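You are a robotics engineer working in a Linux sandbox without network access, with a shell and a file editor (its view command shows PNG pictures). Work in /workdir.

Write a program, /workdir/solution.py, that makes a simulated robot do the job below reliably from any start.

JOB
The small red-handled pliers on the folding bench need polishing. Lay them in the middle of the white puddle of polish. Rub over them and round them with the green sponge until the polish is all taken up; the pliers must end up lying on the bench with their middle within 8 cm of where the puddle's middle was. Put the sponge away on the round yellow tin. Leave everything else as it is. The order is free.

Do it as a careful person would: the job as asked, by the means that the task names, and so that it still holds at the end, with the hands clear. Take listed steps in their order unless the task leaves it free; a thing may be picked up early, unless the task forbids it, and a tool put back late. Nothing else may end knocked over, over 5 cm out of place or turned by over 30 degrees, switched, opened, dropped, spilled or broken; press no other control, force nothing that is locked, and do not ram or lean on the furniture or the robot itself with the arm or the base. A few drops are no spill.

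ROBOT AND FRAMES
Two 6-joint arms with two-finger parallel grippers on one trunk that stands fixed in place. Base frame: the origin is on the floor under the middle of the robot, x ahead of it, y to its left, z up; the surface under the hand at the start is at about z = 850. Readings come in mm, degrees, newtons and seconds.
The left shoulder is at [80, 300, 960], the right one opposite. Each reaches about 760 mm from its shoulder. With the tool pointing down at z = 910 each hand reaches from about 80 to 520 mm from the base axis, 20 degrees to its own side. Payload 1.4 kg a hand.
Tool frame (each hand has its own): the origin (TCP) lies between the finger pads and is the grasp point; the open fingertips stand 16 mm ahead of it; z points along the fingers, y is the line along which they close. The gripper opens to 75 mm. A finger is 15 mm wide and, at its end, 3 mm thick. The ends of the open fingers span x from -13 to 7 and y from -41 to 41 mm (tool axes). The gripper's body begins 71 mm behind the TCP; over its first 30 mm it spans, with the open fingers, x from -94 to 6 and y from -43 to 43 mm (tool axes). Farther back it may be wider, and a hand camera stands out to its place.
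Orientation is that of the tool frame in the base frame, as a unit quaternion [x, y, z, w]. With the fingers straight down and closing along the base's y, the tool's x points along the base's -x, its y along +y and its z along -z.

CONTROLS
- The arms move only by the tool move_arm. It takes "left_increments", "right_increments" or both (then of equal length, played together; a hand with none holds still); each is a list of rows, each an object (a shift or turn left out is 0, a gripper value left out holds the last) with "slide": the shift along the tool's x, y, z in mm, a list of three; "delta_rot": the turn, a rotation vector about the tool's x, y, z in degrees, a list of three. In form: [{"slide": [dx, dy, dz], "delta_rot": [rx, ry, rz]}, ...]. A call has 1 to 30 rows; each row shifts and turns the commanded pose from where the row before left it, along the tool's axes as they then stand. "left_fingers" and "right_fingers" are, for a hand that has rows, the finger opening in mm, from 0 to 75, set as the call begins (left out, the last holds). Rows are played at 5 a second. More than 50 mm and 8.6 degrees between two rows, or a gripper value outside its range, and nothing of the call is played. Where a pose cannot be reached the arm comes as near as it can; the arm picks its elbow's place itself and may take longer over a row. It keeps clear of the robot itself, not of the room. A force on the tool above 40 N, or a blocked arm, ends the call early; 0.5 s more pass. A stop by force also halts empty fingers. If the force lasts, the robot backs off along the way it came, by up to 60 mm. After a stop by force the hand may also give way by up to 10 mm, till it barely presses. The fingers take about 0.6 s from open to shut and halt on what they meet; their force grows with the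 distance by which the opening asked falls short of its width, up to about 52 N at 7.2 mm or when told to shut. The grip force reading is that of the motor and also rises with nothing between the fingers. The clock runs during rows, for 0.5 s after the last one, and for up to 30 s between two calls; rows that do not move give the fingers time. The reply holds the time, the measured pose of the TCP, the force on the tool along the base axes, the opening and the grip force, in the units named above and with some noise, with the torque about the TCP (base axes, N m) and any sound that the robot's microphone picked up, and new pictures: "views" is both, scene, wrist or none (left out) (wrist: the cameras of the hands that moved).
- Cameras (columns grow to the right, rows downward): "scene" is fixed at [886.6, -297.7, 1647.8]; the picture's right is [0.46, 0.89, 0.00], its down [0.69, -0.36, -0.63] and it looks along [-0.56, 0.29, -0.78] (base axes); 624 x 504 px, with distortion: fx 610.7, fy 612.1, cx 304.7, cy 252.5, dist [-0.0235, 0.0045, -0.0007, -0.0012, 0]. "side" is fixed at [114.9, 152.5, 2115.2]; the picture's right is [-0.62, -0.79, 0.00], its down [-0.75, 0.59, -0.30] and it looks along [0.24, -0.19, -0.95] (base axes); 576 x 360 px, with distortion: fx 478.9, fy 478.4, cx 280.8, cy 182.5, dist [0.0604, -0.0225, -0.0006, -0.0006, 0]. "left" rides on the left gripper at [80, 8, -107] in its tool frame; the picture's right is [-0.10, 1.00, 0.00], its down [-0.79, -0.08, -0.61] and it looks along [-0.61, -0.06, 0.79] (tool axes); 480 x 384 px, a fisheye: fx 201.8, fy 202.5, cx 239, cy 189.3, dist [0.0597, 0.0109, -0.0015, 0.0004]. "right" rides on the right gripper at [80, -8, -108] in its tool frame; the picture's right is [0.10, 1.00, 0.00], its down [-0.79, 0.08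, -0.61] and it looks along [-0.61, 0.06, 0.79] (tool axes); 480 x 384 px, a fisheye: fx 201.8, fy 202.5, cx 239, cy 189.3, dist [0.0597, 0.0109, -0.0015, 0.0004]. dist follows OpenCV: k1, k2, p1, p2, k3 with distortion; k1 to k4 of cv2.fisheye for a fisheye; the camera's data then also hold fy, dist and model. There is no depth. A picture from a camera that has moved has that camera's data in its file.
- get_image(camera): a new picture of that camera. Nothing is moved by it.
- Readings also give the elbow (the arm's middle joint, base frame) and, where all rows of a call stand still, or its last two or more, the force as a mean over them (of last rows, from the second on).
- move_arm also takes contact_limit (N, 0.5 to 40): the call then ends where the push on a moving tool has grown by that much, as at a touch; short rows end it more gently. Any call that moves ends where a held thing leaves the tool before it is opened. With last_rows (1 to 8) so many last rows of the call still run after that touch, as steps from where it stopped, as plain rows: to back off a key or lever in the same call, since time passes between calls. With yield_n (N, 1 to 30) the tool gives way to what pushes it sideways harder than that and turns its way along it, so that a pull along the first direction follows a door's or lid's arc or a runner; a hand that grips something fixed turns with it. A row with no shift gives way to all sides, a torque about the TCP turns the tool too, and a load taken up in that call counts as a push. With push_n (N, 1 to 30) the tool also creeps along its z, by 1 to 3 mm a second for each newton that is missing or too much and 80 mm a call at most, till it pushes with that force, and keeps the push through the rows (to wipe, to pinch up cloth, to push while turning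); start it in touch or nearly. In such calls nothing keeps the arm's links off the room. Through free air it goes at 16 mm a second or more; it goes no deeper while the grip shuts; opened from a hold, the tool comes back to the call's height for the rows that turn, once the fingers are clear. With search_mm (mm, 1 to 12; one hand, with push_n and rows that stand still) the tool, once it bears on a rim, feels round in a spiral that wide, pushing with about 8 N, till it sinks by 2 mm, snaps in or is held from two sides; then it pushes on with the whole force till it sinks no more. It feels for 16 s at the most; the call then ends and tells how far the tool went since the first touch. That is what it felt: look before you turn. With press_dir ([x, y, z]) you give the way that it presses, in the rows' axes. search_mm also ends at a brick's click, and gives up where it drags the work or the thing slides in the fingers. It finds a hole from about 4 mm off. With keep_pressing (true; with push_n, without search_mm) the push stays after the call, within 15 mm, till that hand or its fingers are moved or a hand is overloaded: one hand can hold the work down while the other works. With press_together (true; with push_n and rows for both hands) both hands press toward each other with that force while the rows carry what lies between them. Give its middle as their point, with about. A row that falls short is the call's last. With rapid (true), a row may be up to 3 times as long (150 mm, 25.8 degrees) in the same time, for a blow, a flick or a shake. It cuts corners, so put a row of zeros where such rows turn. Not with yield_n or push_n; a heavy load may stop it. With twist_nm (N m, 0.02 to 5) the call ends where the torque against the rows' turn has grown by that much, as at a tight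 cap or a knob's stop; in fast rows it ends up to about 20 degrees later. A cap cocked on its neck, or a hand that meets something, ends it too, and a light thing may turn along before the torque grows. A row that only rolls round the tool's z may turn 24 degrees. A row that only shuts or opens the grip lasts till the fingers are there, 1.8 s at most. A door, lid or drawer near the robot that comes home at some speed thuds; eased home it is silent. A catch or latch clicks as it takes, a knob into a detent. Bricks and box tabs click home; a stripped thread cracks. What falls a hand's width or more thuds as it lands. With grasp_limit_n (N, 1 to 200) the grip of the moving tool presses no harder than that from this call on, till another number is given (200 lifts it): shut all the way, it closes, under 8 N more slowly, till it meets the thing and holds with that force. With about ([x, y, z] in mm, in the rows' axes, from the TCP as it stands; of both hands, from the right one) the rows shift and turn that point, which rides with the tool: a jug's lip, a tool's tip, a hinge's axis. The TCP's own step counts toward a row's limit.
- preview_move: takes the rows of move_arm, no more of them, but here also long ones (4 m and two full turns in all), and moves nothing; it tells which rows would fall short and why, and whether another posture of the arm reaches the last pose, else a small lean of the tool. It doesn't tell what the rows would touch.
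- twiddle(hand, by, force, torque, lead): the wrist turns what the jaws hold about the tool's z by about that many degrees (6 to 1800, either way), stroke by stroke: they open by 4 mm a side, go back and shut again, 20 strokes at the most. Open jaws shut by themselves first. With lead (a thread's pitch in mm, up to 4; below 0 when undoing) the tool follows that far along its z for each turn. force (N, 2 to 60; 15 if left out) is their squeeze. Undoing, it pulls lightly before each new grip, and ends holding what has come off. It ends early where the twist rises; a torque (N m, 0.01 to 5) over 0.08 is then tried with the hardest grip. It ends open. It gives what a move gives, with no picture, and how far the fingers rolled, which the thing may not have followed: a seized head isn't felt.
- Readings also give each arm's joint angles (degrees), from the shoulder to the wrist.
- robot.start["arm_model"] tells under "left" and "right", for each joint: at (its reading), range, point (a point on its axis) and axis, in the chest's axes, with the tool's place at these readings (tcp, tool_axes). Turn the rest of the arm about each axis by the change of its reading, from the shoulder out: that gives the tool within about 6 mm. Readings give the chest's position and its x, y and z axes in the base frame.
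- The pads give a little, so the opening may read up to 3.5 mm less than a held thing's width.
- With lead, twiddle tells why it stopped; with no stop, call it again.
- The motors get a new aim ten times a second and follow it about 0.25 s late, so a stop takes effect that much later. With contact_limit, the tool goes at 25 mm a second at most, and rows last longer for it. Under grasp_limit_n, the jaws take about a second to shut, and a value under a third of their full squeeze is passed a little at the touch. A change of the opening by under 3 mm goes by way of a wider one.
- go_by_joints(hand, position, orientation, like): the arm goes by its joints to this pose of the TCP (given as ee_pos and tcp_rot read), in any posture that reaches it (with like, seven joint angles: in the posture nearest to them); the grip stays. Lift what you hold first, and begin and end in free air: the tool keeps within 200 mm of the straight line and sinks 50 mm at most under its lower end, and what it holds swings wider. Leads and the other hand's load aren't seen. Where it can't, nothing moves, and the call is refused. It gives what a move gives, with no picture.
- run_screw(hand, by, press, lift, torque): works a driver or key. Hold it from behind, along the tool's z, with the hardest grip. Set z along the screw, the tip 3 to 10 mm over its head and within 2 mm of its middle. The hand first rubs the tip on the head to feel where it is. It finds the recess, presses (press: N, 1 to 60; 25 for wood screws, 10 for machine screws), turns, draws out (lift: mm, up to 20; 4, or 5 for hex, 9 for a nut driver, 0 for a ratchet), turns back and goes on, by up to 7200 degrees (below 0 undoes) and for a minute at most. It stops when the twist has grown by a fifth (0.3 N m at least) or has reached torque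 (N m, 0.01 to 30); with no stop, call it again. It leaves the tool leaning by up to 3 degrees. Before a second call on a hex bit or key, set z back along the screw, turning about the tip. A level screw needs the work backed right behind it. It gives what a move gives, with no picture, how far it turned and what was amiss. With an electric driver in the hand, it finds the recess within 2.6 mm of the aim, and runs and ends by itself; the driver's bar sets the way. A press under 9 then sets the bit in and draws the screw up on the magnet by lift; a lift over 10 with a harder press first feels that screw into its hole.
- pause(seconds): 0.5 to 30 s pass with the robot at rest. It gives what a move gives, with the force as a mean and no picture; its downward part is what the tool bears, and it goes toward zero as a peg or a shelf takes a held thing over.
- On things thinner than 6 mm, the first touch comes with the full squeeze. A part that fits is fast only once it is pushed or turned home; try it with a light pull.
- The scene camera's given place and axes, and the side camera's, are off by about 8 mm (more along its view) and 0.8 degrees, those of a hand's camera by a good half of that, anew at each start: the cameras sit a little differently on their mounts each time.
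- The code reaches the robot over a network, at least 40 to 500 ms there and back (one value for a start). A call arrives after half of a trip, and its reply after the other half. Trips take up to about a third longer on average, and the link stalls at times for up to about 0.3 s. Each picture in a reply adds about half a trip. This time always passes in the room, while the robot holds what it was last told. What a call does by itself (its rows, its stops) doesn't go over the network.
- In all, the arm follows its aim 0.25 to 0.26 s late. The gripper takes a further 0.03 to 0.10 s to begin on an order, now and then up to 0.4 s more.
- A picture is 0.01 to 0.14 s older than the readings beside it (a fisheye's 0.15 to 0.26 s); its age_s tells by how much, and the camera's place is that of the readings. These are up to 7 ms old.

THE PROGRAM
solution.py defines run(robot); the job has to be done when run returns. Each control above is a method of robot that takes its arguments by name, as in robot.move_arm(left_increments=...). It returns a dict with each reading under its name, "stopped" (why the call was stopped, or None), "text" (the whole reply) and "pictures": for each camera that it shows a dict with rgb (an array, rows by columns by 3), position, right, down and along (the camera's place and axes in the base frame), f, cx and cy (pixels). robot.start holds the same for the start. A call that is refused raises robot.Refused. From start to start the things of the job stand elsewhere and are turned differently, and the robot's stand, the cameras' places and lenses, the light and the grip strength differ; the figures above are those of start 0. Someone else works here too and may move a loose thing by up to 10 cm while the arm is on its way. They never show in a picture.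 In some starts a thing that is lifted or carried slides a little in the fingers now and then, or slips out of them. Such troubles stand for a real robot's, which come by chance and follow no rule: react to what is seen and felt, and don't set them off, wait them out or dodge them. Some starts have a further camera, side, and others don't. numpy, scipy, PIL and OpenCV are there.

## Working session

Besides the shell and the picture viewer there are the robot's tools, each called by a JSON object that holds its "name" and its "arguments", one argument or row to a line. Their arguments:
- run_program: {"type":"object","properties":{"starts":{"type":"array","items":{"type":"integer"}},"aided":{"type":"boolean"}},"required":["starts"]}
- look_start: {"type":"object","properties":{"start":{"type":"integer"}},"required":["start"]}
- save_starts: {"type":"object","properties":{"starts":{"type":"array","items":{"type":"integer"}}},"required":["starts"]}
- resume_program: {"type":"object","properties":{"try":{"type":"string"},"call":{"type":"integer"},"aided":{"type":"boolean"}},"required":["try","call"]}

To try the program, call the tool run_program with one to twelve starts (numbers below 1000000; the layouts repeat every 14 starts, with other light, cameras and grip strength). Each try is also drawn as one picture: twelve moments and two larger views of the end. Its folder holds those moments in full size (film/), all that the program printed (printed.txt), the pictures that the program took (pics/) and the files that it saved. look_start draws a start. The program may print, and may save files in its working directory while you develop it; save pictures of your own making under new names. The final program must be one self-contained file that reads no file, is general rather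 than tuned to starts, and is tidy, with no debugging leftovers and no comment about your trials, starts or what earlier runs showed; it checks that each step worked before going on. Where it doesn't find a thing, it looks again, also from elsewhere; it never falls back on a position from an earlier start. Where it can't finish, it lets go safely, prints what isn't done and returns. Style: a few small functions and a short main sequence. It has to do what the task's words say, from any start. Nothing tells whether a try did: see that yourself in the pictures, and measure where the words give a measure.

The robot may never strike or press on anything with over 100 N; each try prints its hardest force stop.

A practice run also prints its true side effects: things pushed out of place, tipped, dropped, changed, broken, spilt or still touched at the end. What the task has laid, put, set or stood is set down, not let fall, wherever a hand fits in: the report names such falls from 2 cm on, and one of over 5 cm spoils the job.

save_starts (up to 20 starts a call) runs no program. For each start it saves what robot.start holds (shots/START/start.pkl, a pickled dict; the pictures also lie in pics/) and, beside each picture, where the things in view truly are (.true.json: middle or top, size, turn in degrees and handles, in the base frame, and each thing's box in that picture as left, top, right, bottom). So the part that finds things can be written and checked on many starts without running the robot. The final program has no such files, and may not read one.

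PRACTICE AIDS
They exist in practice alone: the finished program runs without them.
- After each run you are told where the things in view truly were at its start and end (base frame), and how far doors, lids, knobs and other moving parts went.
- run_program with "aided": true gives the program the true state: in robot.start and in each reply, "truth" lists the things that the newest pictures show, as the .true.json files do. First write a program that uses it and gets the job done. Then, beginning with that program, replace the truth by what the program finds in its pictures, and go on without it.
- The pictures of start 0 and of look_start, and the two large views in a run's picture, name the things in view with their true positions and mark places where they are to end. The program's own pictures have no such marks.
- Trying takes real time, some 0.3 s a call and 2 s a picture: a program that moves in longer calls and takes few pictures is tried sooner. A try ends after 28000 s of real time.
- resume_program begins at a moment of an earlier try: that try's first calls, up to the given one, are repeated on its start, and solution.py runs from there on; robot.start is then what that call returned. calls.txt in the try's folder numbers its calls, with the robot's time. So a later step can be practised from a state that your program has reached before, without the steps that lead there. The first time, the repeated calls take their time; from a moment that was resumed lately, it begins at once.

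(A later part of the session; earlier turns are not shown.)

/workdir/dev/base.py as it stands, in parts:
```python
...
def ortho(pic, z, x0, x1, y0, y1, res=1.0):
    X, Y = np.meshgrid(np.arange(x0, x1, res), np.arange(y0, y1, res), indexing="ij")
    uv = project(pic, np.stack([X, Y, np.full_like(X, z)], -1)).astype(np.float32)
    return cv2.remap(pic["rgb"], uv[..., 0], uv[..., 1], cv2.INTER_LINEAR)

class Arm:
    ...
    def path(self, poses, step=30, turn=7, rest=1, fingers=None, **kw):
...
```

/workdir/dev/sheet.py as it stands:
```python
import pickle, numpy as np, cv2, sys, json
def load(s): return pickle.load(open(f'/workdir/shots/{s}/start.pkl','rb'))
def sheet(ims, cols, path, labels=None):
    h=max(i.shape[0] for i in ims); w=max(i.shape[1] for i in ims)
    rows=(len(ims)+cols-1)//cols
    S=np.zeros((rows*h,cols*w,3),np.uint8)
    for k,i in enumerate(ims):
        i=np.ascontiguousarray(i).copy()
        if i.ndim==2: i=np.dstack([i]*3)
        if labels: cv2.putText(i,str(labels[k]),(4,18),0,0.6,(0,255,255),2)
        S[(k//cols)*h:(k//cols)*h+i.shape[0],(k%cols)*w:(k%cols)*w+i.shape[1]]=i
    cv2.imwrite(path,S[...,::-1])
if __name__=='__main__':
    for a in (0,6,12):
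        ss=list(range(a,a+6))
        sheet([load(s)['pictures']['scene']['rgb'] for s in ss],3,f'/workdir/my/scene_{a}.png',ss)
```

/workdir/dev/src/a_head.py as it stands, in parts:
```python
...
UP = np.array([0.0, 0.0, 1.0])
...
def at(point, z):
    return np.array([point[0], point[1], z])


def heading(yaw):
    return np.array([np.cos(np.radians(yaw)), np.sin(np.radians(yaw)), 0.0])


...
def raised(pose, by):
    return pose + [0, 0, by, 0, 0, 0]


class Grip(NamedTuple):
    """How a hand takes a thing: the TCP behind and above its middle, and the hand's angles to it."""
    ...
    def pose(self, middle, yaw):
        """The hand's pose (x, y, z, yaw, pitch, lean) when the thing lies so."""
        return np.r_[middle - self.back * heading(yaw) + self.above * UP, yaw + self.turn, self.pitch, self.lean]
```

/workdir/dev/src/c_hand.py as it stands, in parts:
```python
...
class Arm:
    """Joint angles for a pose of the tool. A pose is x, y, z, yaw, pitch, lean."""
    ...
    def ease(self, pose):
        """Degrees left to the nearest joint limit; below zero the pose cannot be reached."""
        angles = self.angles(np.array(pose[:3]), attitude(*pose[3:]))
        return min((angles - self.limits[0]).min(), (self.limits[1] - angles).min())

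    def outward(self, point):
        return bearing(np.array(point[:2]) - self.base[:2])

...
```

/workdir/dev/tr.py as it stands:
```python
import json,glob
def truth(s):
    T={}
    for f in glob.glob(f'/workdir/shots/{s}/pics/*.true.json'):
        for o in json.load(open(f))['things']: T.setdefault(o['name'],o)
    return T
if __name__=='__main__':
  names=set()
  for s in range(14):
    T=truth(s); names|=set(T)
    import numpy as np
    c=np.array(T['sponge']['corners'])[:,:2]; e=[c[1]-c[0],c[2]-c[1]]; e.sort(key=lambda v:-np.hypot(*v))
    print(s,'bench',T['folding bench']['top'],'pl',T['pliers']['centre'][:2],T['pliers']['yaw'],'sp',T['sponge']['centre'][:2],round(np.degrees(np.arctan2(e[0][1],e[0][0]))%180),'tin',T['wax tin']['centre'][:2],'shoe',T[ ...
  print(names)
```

```bash
cd /workdir/dev; cat logger.py lib2.py lg.sh ed.py t_see.py t_sp.py; ls /workdir; ls /workdir/runs 2>/dev/null | tail -20
```

```text
# ======== development logger
import time as _time, pickle as _pickle
np.set_printoptions(suppress=True, precision=1, linewidth=220)
_S = {"depth": 0, "t0": _time.time(), "t": 0, "truth": {}, "log": open("log.txt", "w"), "pic": "", "last": {}}
def _fmt(x):
    if isinstance(x, Hand): return x.side
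    if isinstance(x, Job) or callable(x): return ""
    if isinstance(x, dict): return "<%s>" % x.get("tag", "")
    if isinstance(x, np.ndarray):
        if x.shape == (3, 3): return "rot" + str(Rot.from_matrix(x).as_rotvec(degrees=True))
        return str(x) if x.size < 12 else "arr%s" % (x.shape,)
    if isinstance(x, (tuple, list)): return "(" + ",".join(_fmt(y) for y in x[:8]) + ")"
    if isinstance(x, float): return "%.1f" % x
    return str(x)[:60]
def _say(s):
    _S["log"].write("%d/%d/%d %s%s\n" % (_S.get("n", 0), _S["t"], _time.time() - _S["t0"], "  " * _S["depth"], s)); _S["log"].flush()
def _traced(f, name, enter):
    def g(*a, **k):
        args = " ".join(_fmt(x) for x in a)
        if enter: _say(name + " " + args); _S["depth"] += 1
        try: r = f(*a, **k)
        except Exception as e:
            if not getattr(e, "said", 0): _say("!! %s: %s" % (name, e)); e.said = 1
            raise
        finally:
            if enter: _S["depth"] -= 1
        if a and isinstance(a[0], Hand):
            h = a[0]; _say("%s %s -> %s | aim %s lag %s w %.1f sq %.1f F %s%s" % (name, args if name != "move" else h.side, _fmt(r), h.aim, h.tcp - h.aim[:3], h.width, h.squeeze, _S["last"].get(h.side + "_contact_force"), " cam %s" % h.camera_offset if name == "look" else ""))
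        elif r is not None or not enter: _say("%s %s -> %s" % (name, "" if enter else args, _fmt(r)))
        return r
    g.__name__ = name
    return g
for _n in [n for n in globals() if n.startswith("find_") and n != "find_fingertips"]: globals()[_n] = _traced(globals()[_n], _n, False)
for _n in [n for n, v in vars(Job).items() if callable(v) and n not in ("__init__", "picture", "spot", "sponge_over", "hover", "gap", "attempt")]: setattr(Job, _n, _traced(getattr(Job, _n), _n, True))
for _n in ("settle", "touch_down", "fingers", "look", "move"): setattr(Hand, _n, _traced(getattr(Hand, _n), _n, False))
class _Spy:
    def __init__(self, robot): self._r = robot; self.start = robot.start; self.Refused = robot.Refused; self.n = 0; self.pics = {}
    def __getattr__(self, name):
        def call(**k):
            r = getattr(self._r, name)(**k); self.n += 1; _S["n"] = self.n
            if "time_s" in r:
                _S["t"] = r["time_s"]; _S["last"] = r
                for s in ("left", "right"):
                    if np.linalg.norm(r[s + "_contact_force"]) > 22: _say("!! force %s %s" % (s, r[s + "_contact_force"]))
            for l in r["text"].split("\n"):
                if not l.startswith(("left", "right", "chest", "time_s", "taken", "stops so far")) and l.strip(): _say("!! text (call %d): %s" % (self.n, l[:200]))
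            for c, p in r.get("pictures", {}).items():
                p["tag"] = "%d_%s" % (self.n, c); self.pics[p["tag"]] = p
            for o in r.get("truth", []):
                if o["name"] in ("pliers", "sponge", "wax tin"):
                    s = "%s %s" % (o["centre"], [o.get(k) for k in ("yaw", "tilt", "top_z") if k in o])
                    if _S["truth"].get(o["name"]) != s: _S["truth"][o["name"]] = s; _say("   TRUE %s %s" % (o["name"], s))
            return r
        return call
_run = run
def run(robot):
    spy = _Spy(robot)
    try:
        _run(spy)
        for c in ("scene", "side"):
            if c in robot.start["pictures"]: spy.get_image(camera=c)
    finally:
        _pickle.dump({t: dict(p, rgb=cv2.imencode(".png", p["rgb"])[1]) for t, p in spy.pics.items()}, open("pics.pkl", "wb"))
import glob,json,os,sys,time,pickle
for f in sorted(glob.glob('/workdir/dev/src/*.py')): exec(compile(open(f).read(),f,'exec'))
from sheet import load, sheet
from tr import truth
from base import ortho
np.set_printoptions(suppress=True,precision=1,linewidth=200)
def rp(f):
    p=json.load(open(f[:-4]+'.json')); p={k:(np.array(v) if isinstance(v,list) else v) for k,v in p.items()}; p['rgb']=cv2.imread(f)[...,::-1].copy(); return p
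def spy(fn,*a):
    loc={}
    def prof(frame,ev,arg):
        if ev=='return' and frame.f_code is fn.__code__: loc.update(frame.f_locals)
    sys.setprofile(prof)
    try: r=fn(*a)
    finally: sys.setprofile(None)
    return r,loc
def rundir(n,s='*'): return sorted(glob.glob(f'/workdir/runs/{int(n):03d}_start{s}'))[-1]
def runpics(n,s='*'):
    P=pickle.load(open(rundir(n,s)+'/pics.pkl','rb'))
    return {t:dict(p,rgb=cv2.imdecode(p['rgb'],1)) for t,p in P.items()}
#!/bin/bash
# lg.sh RUN START pattern width
grep -v "${3:-move \|settle \|locate\|park}" /workdir/runs/$(printf %03d $1)_start$2/log.txt | sed -e 's/\.0\b//g' -e 's/\. / /g' -e 's/  */ /g' -e 's/\[ /[/g' -e 's/ \]/]/g' -e 's/ -> None |//' | cut -c1-${4:-170}
def sub(f, *pairs):
    f='/workdir/dev/src/'+f; s=open(f).read()
    for a,b in zip(pairs[::2],pairs[1::2]):
        assert s.count(a)==1,(s.count(a),a)
        s=s.replace(a,b)
    open(f,'w').write(s)
from lib2 import *
E={k:[] for k in ('pl','sp','tin','pu')}; PU={}
t0=time.time()
for s in range(int(sys.argv[1]),int(sys.argv[2])):
    T=truth(s); P=load(s)['pictures']
    for c in ('scene','side'):
        if c not in P: continue
        pic=P[c]
        r,l=spy(find_pliers,pic); sc=-l['best'].fun if l['best'] is not None else 0
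        if r is None: print(s,c,'no pliers',round(sc,2))
        else:
            e=apart(r[0],T['pliers']['centre']); a=wrap(r[1]-T['pliers']['yaw']); E['pl'].append([e,a,r[2],100*sc])
            if e>35 or abs(a)>8 or r[2]>6: print(s,c,'pliers',E['pl'][-1])
        r,l=spy(find_sponge,pic)
        if r is None: print(s,c,'no sponge')
        else:
            e=apart(r[0],T['sponge']['centre']); E['sp'].append([e,l['best']])
            if e>35: print(s,c,'sponge',e)
        r,l=spy(find_tin,pic); sc=l['score']; far=apart(GRID,T['wax tin']['centre'])>60
        if r is None: print(s,c,'no tin',sc.max())
        else:
            e=apart(r,T['wax tin']['centre']); E['tin'].append([e,100*sc.max(),100*sc[far].max()])
            if e>35: print(s,c,'tin',e)
        r,l=spy(find_puddle,pic)
        if r is None: print(s,c,'no puddle')
        else: PU.setdefault(s%14,[]).append((s,c,r)); E['pu'].append([100*l['best']])
for k,v in E.items(): print(k,len(v),np.percentile(v,[0,5,50,95,100],axis=0).T.round(1).tolist())
for k,v in sorted(PU.items()):
    m=np.median([r for s,c,r in v],0); print(k,m,[(s,c,r) for s,c,r in v if apart(r,m)>35])
print(time.time()-t0)
from lib2 import *
t0=time.time(); E=[]
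for s in range(int(sys.argv[1]),int(sys.argv[2])):
    T=truth(s); P=load(s)['pictures']
    for c in ('scene','side'):
        r,l=spy(find_sponge,P[c])
        if r is None: print(s,c,'no sponge')
        else:
            e=apart(r[0],T['sponge']['centre']); E.append(l['best'])
            if e>45: print(s,c,'sponge',r[0],l['best'],T['wax tin']['centre'])
print(np.percentile(E,[5,50,95,100]),time.time()-t0)
__pycache__
dev
my
pics
runs
shots
solution.py
start0
002_start3
003_start3
004_start3
005_start3
008_start3
009_start3
010_start0
010_start1
010_start6
010_start7
011_start1
012_start1
```

View /workdir/start0/pics/000_scene.png

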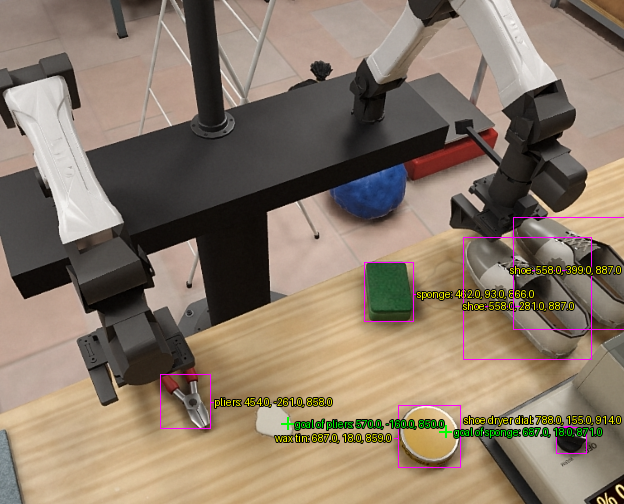

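```bash
cd /workdir/dev; cat x_probe.py | head -40; head -c 2500 ../runs/012_start1/printed.txt; echo; ./lg.sh 10 7 "locate\|park\|TRUE\|find_" 150 | sed -n '/take_sponge/,/wipe_up/p' | head -50
```

```text
def run(robot):
    h = Hand.__new__(Hand); h.side="left"; h.read(robot.start)
    print(robot.start["text"]); print(robot.start["stopped"], list(robot.start))
    r = robot.move_arm(left_increments=[STILL])
    print(r["text"])
    print(robot.preview_move(left_increments=[STILL])["text"])
    print(robot.preview_move(left_increments=[{"slide":[0,-100,0]}])["text"])
    r = robot.move_arm(left_increments=[{"slide": ((np.array([0,15,30.]))@h.tool).tolist()}]*4)
    print(r["text"][:200]); h.read(r)
    r = robot.move_arm(left_increments=[{"slide": ((np.array([40,0,0.]))@h.tool).tolist()}]*6)
    print(r["text"], r["stopped"]); h.read(r)
    r = robot.move_arm(left_increments=[{"slide": ((np.array([-40,0,0.]))@h.tool).tolist()}]*6)
    print(r["text"][:300], r["stopped"])
time_s: 207.3
left_ee_pos: [604.4, 15.2, 890.1]
left_tcp_rot: [0.26, 0.916, -0.044, 0.301]
left_contact_force: [-7.1, 6.8, 6.2]
left_torque: [-0.03, 0.05, -0.09]
left_gripper_width: 29.5
left_grip_force: 13.0
left_joint angles: [28.6, 67.8, 0.0, 24.2, 52.7, 92.5, -4.0]
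left_elbow: [292.1, 172.9, 1059.8]
left hand out of reach, approached as far as the arm can: row 10 (row 10: the arm would meet the other arm; short by 9.0 mm and 0.0 degrees)
right_ee_pos: [531.6, -27.7, 878.3]
right_tcp_rot: [-0.416, 0.843, 0.126, 0.318]
right_contact_force: [0.2, -2.7, 6.9]
right_torque: [0.0, 0.51, -0.23]
right_gripper_width: 49.9
right_grip_force: 38.3
right_joint angles: [27.7, 39.2, 0.0, 81.2, 21.3, 77.2, -20.3]
right_elbow: [224.9, -213.1, 1165.1]
left joints allow a turn about the tool's z of: [0.0, -120.0]
chest position: [-0.4, -0.1, 960.0]
chest axes: [[1.0, 0.0, 0.0003], [0.0, 1.0, 0.0], [-0.0003, 0.0, 1.0]]
None ['stopped', 'text', 'time_s', 'left_ee_pos', 'left_tcp_rot', 'left_contact_force', 'left_torque', 'left_gripper_width', 'left_grip_force', 'left_joint angles', 'left_elbow', 'left hand out of reach, approached as far as the arm can', 'right_ee_pos', 'right_tcp_rot', 'right_contact_force', 'right_torque', 'right_gripper_width', 'right_grip_force', 'right_joint angles', 'right_elbow', "left joints allow a turn about the tool's z of", 'chest position', 'chest axes', 'pictures', 'arm_model']
time_s: 208.3
left_ee_pos: [604.4, 15.1, 890.1]
left_tcp_rot: [0.26, 0.916, -0.044, 0.301]
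left_contact_force: [-7.1, 7.1, 6.2]
left_mean force: [-7.0, 6.53, 6.18]
left_torque: [-0.03, 0.07, -0.09]
left_gripper_width: 29.5
left_grip_force: 12.9
left_joint angles: [28.6, 67.8, 0.0, 24.2, 52.7, 92.5, -4.0]
left_elbow: [292.1, 172.9, 1059.8]
right_ee_pos: [531.6, -27.7, 878.3]
right_tcp_rot: [-0.415, 0.843, 0.125, 0.318]
right_contact_force: [-0.8, -3.9, 8.2]
right_mean force: [-0.2, -3.49, 7.58]
right_torque: [-0.01, 0.48, -0.26]
right_gripper_width: 49.9
right_grip_force: 38.3
right_joint angles: [27.7, 39.2, 0.0, 81.2, 21.4, 77.2, -20.3]
right_elbow: [224.9, -213.1, 1165.1]
left joints allow a turn about the tool's z of: [0.0, -120.0]
chest position: [-0.4, -0.1, 960.0]
chest axes: [[1.0, 0.0, 0.0003], [0.0, 1.0, 0.0], [-0.0003, 0.0, 1.0]]
every row is in reach
left hand would fall short: row 1 (row 1: the arm would meet the other arm; short by 100.0 mm and 0.0 degrees; no clear posture reaches the last pose from here)
time_s: 209.9
left_ee_pos: [598.7, 21.3, 899.4]
lef
34/56/87 take_sponge 
36/56/90 plan_sponge [486.9 147 865.8] 9.8 [691.3 140.7 868]
36/56/90 plan_sponge -> ((6,8,0,49,0),9.8)
37/60/93 move left aim [481 146 965 9.8 49 0] lag [-4 0.4 -0.8] w 75.1 sq 0 F [-4.4, 2.7, -0.3]
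38/62/94 move left aim [481 146 948.8 9.8 49 0] lag [1.3 -1.3 3.9] w 75.1 sq 0 F [0.2, 0.2, 2.5]
38/62/94 settle left [481 146 948.8 9.8 49 0] 7.5 aim [481 146 948.8 9.8 49 0] lag [1.3 -1.3 3.9] w 75.1 sq 0 F [0.2, 0.2, 2.5]
39/63/96 look left -> <39_left> | aim [481 146 948.8 9.8 49 0] lag [1.2 -1.2 3.8] w 75.1 sq 0 F [-1, 0, 1.5] cam [2.3 -3.3 -0.5]
40/64/98 move left aim [484.1 136.9 907 11.1 49 0] lag [1.9 -0.5 4.5] w 75.1 sq 0.2 F [-1.2, 1, 0.2]
40/64/98 settle left [484.1 136.9 907 11.1 49 0] 3.3 aim [484.1 136.9 907 11.1 49 0] lag [1.9 -0.5 4.5] w 75.1 sq 0.2 F [-1.2, 1, 0.2]
41/65/99 look left -> <41_left> | aim [484.1 136.9 907 11.1 49 0] lag [1.9 -0.4 4.3] w 75.1 sq 0 F [-0.8, 1.2, 1.5] cam [1.9 -3.1 -0.6]
42/67/101 move left aim [480.2 135.5 893.7 11.1 49 0] lag [2.5 -1.2 6.6] w 75.1 sq 0 F [-0.3, 0, 2.4]
43/68/103 move left aim [479.7 136.4 884.4 11.1 49 0] lag [1.5 -0.8 4.4] w 75.1 sq 0 F [1, 0.3, 0.8]
44/69/105 move left aim [480.6 135.9 877.6 11.1 49 0] lag [1.6 -1.2 4.6] w 75.1 sq 0.1 F [-0.3, 0.5, 2.4]
45/71/107 move left aim [480.6 136.4 869.4 11.1 49 0] lag [1.2 -1.5 4.1] w 75.1 sq 0.1 F [-0.7, 0.6, 1.1]
46/74/112 fingers left 28 aim [480.6 136.4 869.4 11.1 49 0] lag [4.1 -1.2 5.8] w 28.9 sq 13.1 F [-1.8, 0, 2]
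46/74/112 draw_sponge_back 
47/77/120 move left aim [405.2 87.6 916 -33 49 0] lag [0.9 0.4 -2.6] w 28.9 sq 12.3 F [1.1, -1.3, -0.2]
47/77/120 lay_pliers 
48/77/123 lay_pliers -> ([524.1 -4.5 858],56.3)
48/77/123 take_pliers (48,7,0,35,0) [524.1 -4.5 858] 56.3
49/81/131 move right aim [497.5 -44.4 965 56.3 35 0] lag [1.1 -0 3.4] w 75.1 sq 0.1 F [-3.8, -1.8, -2.2]
50/82/134 move right aim [497.5 -44.4 935 56.3 35 0] lag [2 -0.3 6.9] w 75.1 sq 0.1 F [0.5, -0.6, 2.5]
50/82/134 settle right [497.5 -44.4 935 56.3 35 0] 8 aim [497.5 -44.4 935 56.3 35 0] lag [2 -0.3 6.9] w 75.1 sq 0.1 F [0.5, -0.6, 2.5]
51/83/138 look right -> <51_right> | aim [497.5 -44.4 935 56.3 35 0] lag [2 -0.3 6.8] w 75.1 sq 0.2 F [0.6, 1, 1.8] cam [2.6 2.8 -3.5]
52/85/142 move right aim [496.5 -46.3 907 55.2 35 0] lag [0.5 0.3 5.1] w 75.1 sq 0.1 F [0.8, 0, 2.4]
52/85/142 settle right [496.5 -46.3 907 55.2 35 0] 8 aim [496.5 -46.3 907 55.2 35 0] lag [0.5 0.3 5.1] w 75.1 sq 0.1 F [0.8, 0, 2.4]
53/86/145 look right -> <53_right> | aim [496.5 -46.3 907 55.2 35 0] lag [0.5 0.3 5] w 75.1 sq 0.1 F [1.1, 0.1, 1.9] cam [2.4 2.6 -3.5]
54/87/149 move right aim [495 -47.4 892 54.2 35 0] lag [1.6 0.3 5.7] w 75.1 sq 0 F [0.2, -0.4, 1.6]
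55/88/153 move right aim [493.7 -47.6 887.4 54.2 35 0] lag [1.8 0.2 5] w 75.1 sq 0 F [0.9, -0.2, 2.1]
55/88/153 settle right [495 -47.4 892 54.2 35 0] 3 aim [493.7 -47.6 887.4 54.2 35 0] lag [1.8 0.2 5] w 75.1 sq 0 F [0.9, -0.2, 2.1]
56/90/157 move right aim [493.2 -47.6 867 54.2 35 0] lag [1.4 0.5 5.7] w 75.1 sq 0.1 F [-0.5, 0.5, 2.6]
57/91/161 move right aim [493.6 -47.9 849.3 54.2 35 0] lag [1.2 0.2 20.4] w 74.7 sq 0.1 F [1.3, -0.2, 8.7]
57/91/161 touch_down right [495 -47.4 865] aim [493.6 -47.9 849.3 54.2 35 0] lag [1.2 0.2 20.4] w 74.7 sq 0.1 F [1.3, -0.2, 8.7]
58/94/167 fingers right 0 aim [493.6 -47.9 849.3 54.2 35 0] lag [4.1 0.3 20.1] w 54 sq 39.3 F [1.9, 0, 7.8]
58/94/167 rub ((30,0),(72,0),(30,0),(72,0),(45,0)) 16
59/96/174 move left aim [533.5 28 916 -33 49 0] lag [0.8 1.6 3.7] w 28.9 sq 12.5 F [-4.9, 3.1, -0.3]
60/102/193 move left aim [541.7 40.6 924 -33 49 0] lag [-2.5 -0.5 -10.2] w 28.9 sq 12 F [0.3, 0, -2.6]
60/102/193 rub ((55,78),(15,78),(55,78))
61/103/199 move left aim [612.5 6.5 916 -33 49 0] lag [-1.3 -1.4 7.3] w 28.9 sq 12 F [-7.4, 1.9, -1.2]
62/108/213 move left aim [612.5 6.5 924 -33 49 0] lag [-1.4 0.1 -14.5] w 28.9 sq 12.2 F [1.3, -0.2, -2.7]
62/108/213 rub ((55,-78),(15,-78),(55,-78))
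63/111/220 move left aim [481.7 91.5 916 -33 49 0] lag [1.1 1.3 -6.3] w 28.9 sq 12 F [3.7, -2.1, -0.6]
64/116/234 move left aim [481.7 91.5 924 -33 49 0] lag [-3.5 -1.3 -7.5] w 28.9 sq 12.3 F [0.2, -0.7, -2.7]
64/116/234 wipe_up 
```

```bash
cd /workdir/dev; cat > t_geo.py <<'E'
from lib2 import *
PU={0:(570,-160),8:(570,-10),9:(520,40),3:(520,-10),1:(520,-60)}
S=load(0); L,R=Arm(S,'left'),Arm(S,'right')
print(L.limits)
for k,p in PU.items():
    p=at(p,858); ry=L.outward(p); ly=ry+90
    print('layout',k,'ry %.0f'%ry,'holder out %.0f'%R.outward(p))
    q=p+78*heading(ry)
    print(' pushed out, rot -60..60:',[int(max(R.ease(Grip(25,7,0,pi,le).pose(q,ly+r)) for pi in (10,20,30,40,45) for le in (0,8,-8))) for r in range(-60,61,15)])
    for y in range(-45,16,10):
        h=max((R.ease(raised(Grip(25,7,0,pi,0).pose(p,y),20)),pi) for pi in (20,30,40,45))
        print('  yaw',y,'holder %d (p%d)'%h,'rubber at lat -85,0,135:',[[int(L.ease(Grip(14,8,0,pi).pose(p+8*UP+lat*heading(y+90),y))) for lat in (-85,0,135)] for pi in (40,49)])
E
python3 t_geo.py; for s in 0 1 2 3 4 5 6 7 8 9 10 11 12 13; do python3 - <<E
import sys; sys.path.insert(0,'/workdir/dev')
from tr import truth
T=truth($s); print($s,[(k[:6],[int(x) for x in v['centre'][:2]],int(v.get('yaw',0))) for k,v in T.items() if k in('pliers','sponge','wax tin')])
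E
done
```

```text
[[-148.   -88.  -180.     8.   -74.2  -88.  -118. ]
 [ 173.   118.   180.   161.2  101.8   88.   118. ]]
layout 0 ry -42 holder out 15
 pushed out, rot -60..60: [68, 69, 69, 67, 60, 47, 22, -20, -24]
  yaw -45 holder 37 (p45) rubber at lat -85,0,135: [[-26, -25, -39], [5, 7, -19]]
  yaw -35 holder 49 (p45) rubber at lat -85,0,135: [[-36, -26, -23], [-16, 5, 11]]
  yaw -25 holder 56 (p40) rubber at lat -85,0,135: [[-48, -29, -11], [-29, -9, 31]]
  yaw -15 holder 63 (p40) rubber at lat -85,0,135: [[-62, -34, 16], [-44, -15, 41]]
  yaw -5 holder 70 (p45) rubber at lat -85,0,135: [[-77, -42, 26], [-61, -25, 45]]
  yaw 5 holder 72 (p45) rubber at lat -85,0,135: [[-92, -51, 28], [-79, -37, 45]]
  yaw 15 holder 73 (p40) rubber at lat -85,0,135: [[-108, -63, 25], [-98, -52, 39]]
layout 8 ry -31 holder out 30
 pushed out, rot -60..60: [45, 48, 48, 47, 39, 21, -19, -45, -53]
  yaw -45 holder -33 (p45) rubber at lat -85,0,135: [[52, 44, -8], [66, 59, 32]]
  yaw -35 holder -16 (p45) rubber at lat -85,0,135: [[45, 45, 29], [61, 61, 49]]
  yaw -25 holder 19 (p45) rubber at lat -85,0,135: [[35, 45, 45], [53, 61, 61]]
  yaw -15 holder 37 (p45) rubber at lat -85,0,135: [[20, 43, 55], [42, 58, 69]]
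  yaw -5 holder 48 (p45) rubber at lat -85,0,135: [[-12, 38, 63], [26, 54, 75]]
  yaw 5 holder 55 (p45) rubber at lat -85,0,135: [[-27, 29, 67], [-11, 46, 65]]
  yaw 15 holder 60 (p45) rubber at lat -85,0,135: [[-42, 15, 62], [-29, 34, 56]]
layout 9 ry -29 holder out 36
 pushed out, rot -60..60: [53, 57, 56, 57, 52, 40, 15, -26, -41]
  yaw -45 holder -38 (p40) rubber at lat -85,0,135: [[75, 70, 45], [64, 71, 59]]
  yaw -35 holder -20 (p45) rubber at lat -85,0,135: [[72, 72, 58], [68, 69, 70]]
  yaw -25 holder 13 (p45) rubber at lat -85,0,135: [[66, 72, 69], [74, 69, 71]]
  yaw -15 holder 35 (p45) rubber at lat -85,0,135: [[58, 70, 75], [66, 70, 64]]
  yaw -5 holder 48 (p45) rubber at lat -85,0,135: [[48, 67, 69], [59, 65, 58]]
  yaw 5 holder 57 (p45) rubber at lat -85,0,135: [[34, 62, 65], [48, 57, 55]]
  yaw 15 holder 62 (p45) rubber at lat -85,0,135: [[12, 53, 63], [31, 50, 54]]
layout 3 ry -34 holder out 32
 pushed out, rot -60..60: [64, 67, 67, 67, 63, 53, 36, -11, -25]
  yaw -45 holder -15 (p45) rubber at lat -85,0,135: [[66, 62, 40], [73, 75, 56]]
  yaw -35 holder 20 (p45) rubber at lat -85,0,135: [[60, 63, 54], [74, 76, 68]]
  yaw -25 holder 39 (p45) rubber at lat -85,0,135: [[53, 62, 64], [66, 75, 75]]
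  yaw -15 holder 51 (p45) rubber at lat -85,0,135: [[42, 60, 72], [57, 70, 68]]
  yaw -5 holder 57 (p45) rubber at lat -85,0,135: [[27, 55, 74], [45, 61, 63]]
  yaw 5 holder 64 (p45) rubber at lat -85,0,135: [[-8, 49, 68], [27, 54, 61]]
  yaw 15 holder 72 (p45) rubber at lat -85,0,135: [[-24, 40, 60], [-12, 47, 53]]
layout 1 ry -38 holder out 28
 pushed out, rot -60..60: [70, 75, 75, 75, 67, 57, 46, 17, -12]
  yaw -45 holder 17 (p45) rubber at lat -85,0,135: [[53, 51, 31], [67, 65, 49]]
  yaw -35 holder 35 (p45) rubber at lat -85,0,135: [[45, 51, 46], [61, 66, 62]]
  yaw -25 holder 48 (p45) rubber at lat -85,0,135: [[34, 50, 57], [52, 64, 71]]
  yaw -15 holder 55 (p40) rubber at lat -85,0,135: [[16, 46, 65], [39, 60, 74]]
  yaw -5 holder 63 (p40) rubber at lat -85,0,135: [[-15, 40, 70], [19, 54, 68]]
  yaw 5 holder 69 (p40) rubber at lat -85,0,135: [[-30, 30, 64], [-17, 45, 59]]
  yaw 15 holder 72 (p40) rubber at lat -85,0,135: [[-46, 13, 57], [-35, 31, 50]]
0 [('pliers', [454, -261], 3), ('sponge', [462, 93], 0), ('wax ti', [687, 18], 64)]
1 [('pliers', [404, -184], -166), ('sponge', [474, 156], 0), ('wax ti', [594, 300], 160)]
2 [('pliers', [525, -188], 39), ('sponge', [381, 97], 0), ('wax ti', [613, 244], -37)]
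3 [('pliers', [428, -176], -18), ('sponge', [433, 175], 0), ('wax ti', [613, 130], 59)]
4 [('pliers', [504, -169], -20), ('sponge', [389, 161], 0), ('wax ti', [569, 119], 100)]
5 [('pliers', [425, -103], -100), ('sponge', [431, 83], 0), ('wax ti', [515, 200], 6)]
6 [('pliers', [446, -265], -167), ('sponge', [395, 20], 0), ('wax ti', [545, 241], 117)]
7 [('pliers', [433, -94], 2), ('sponge', [483, 139], 0), ('wax ti', [684, 131], 46)]
8 [('pliers', [494, -184], 92), ('sponge', [436, 196], 0), ('wax ti', [570, 276], 26)]
9 [('pliers', [548, -188], -116), ('sponge', [507, 209], 0), ('wax ti', [561, 339], 59)]
10 [('pliers', [403, -222], -166), ('sponge', [409, 110], 0), ('wax ti', [682, 118], -103)]
11 [('pliers', [585, -230], 91), ('sponge', [462, 255], 0), ('wax ti', [636, 168], 155)]
12 [('pliers', [409, -93], -79), ('sponge', [396, 189], 0), ('wax ti', [638, 195], -8)]
13 [('pliers', [532, -227], 36), ('sponge', [424, 138], 0), ('wax ti', [688, 138], -31)]
```

```bash
cd /workdir/dev; python3 - <<'E'
from lib2 import *
ims=[];lab=[]
for s in range(14):
    P=load(s)['pictures']; c='side' if 'side' in P else 'scene'
    ims.append(ortho(P['scene'],850,330,800,-420,420,2.2)); lab.append(str(s))
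sheet(ims,4,'/workdir/my/a.png',lab)
E
```

```text
(no output)
```

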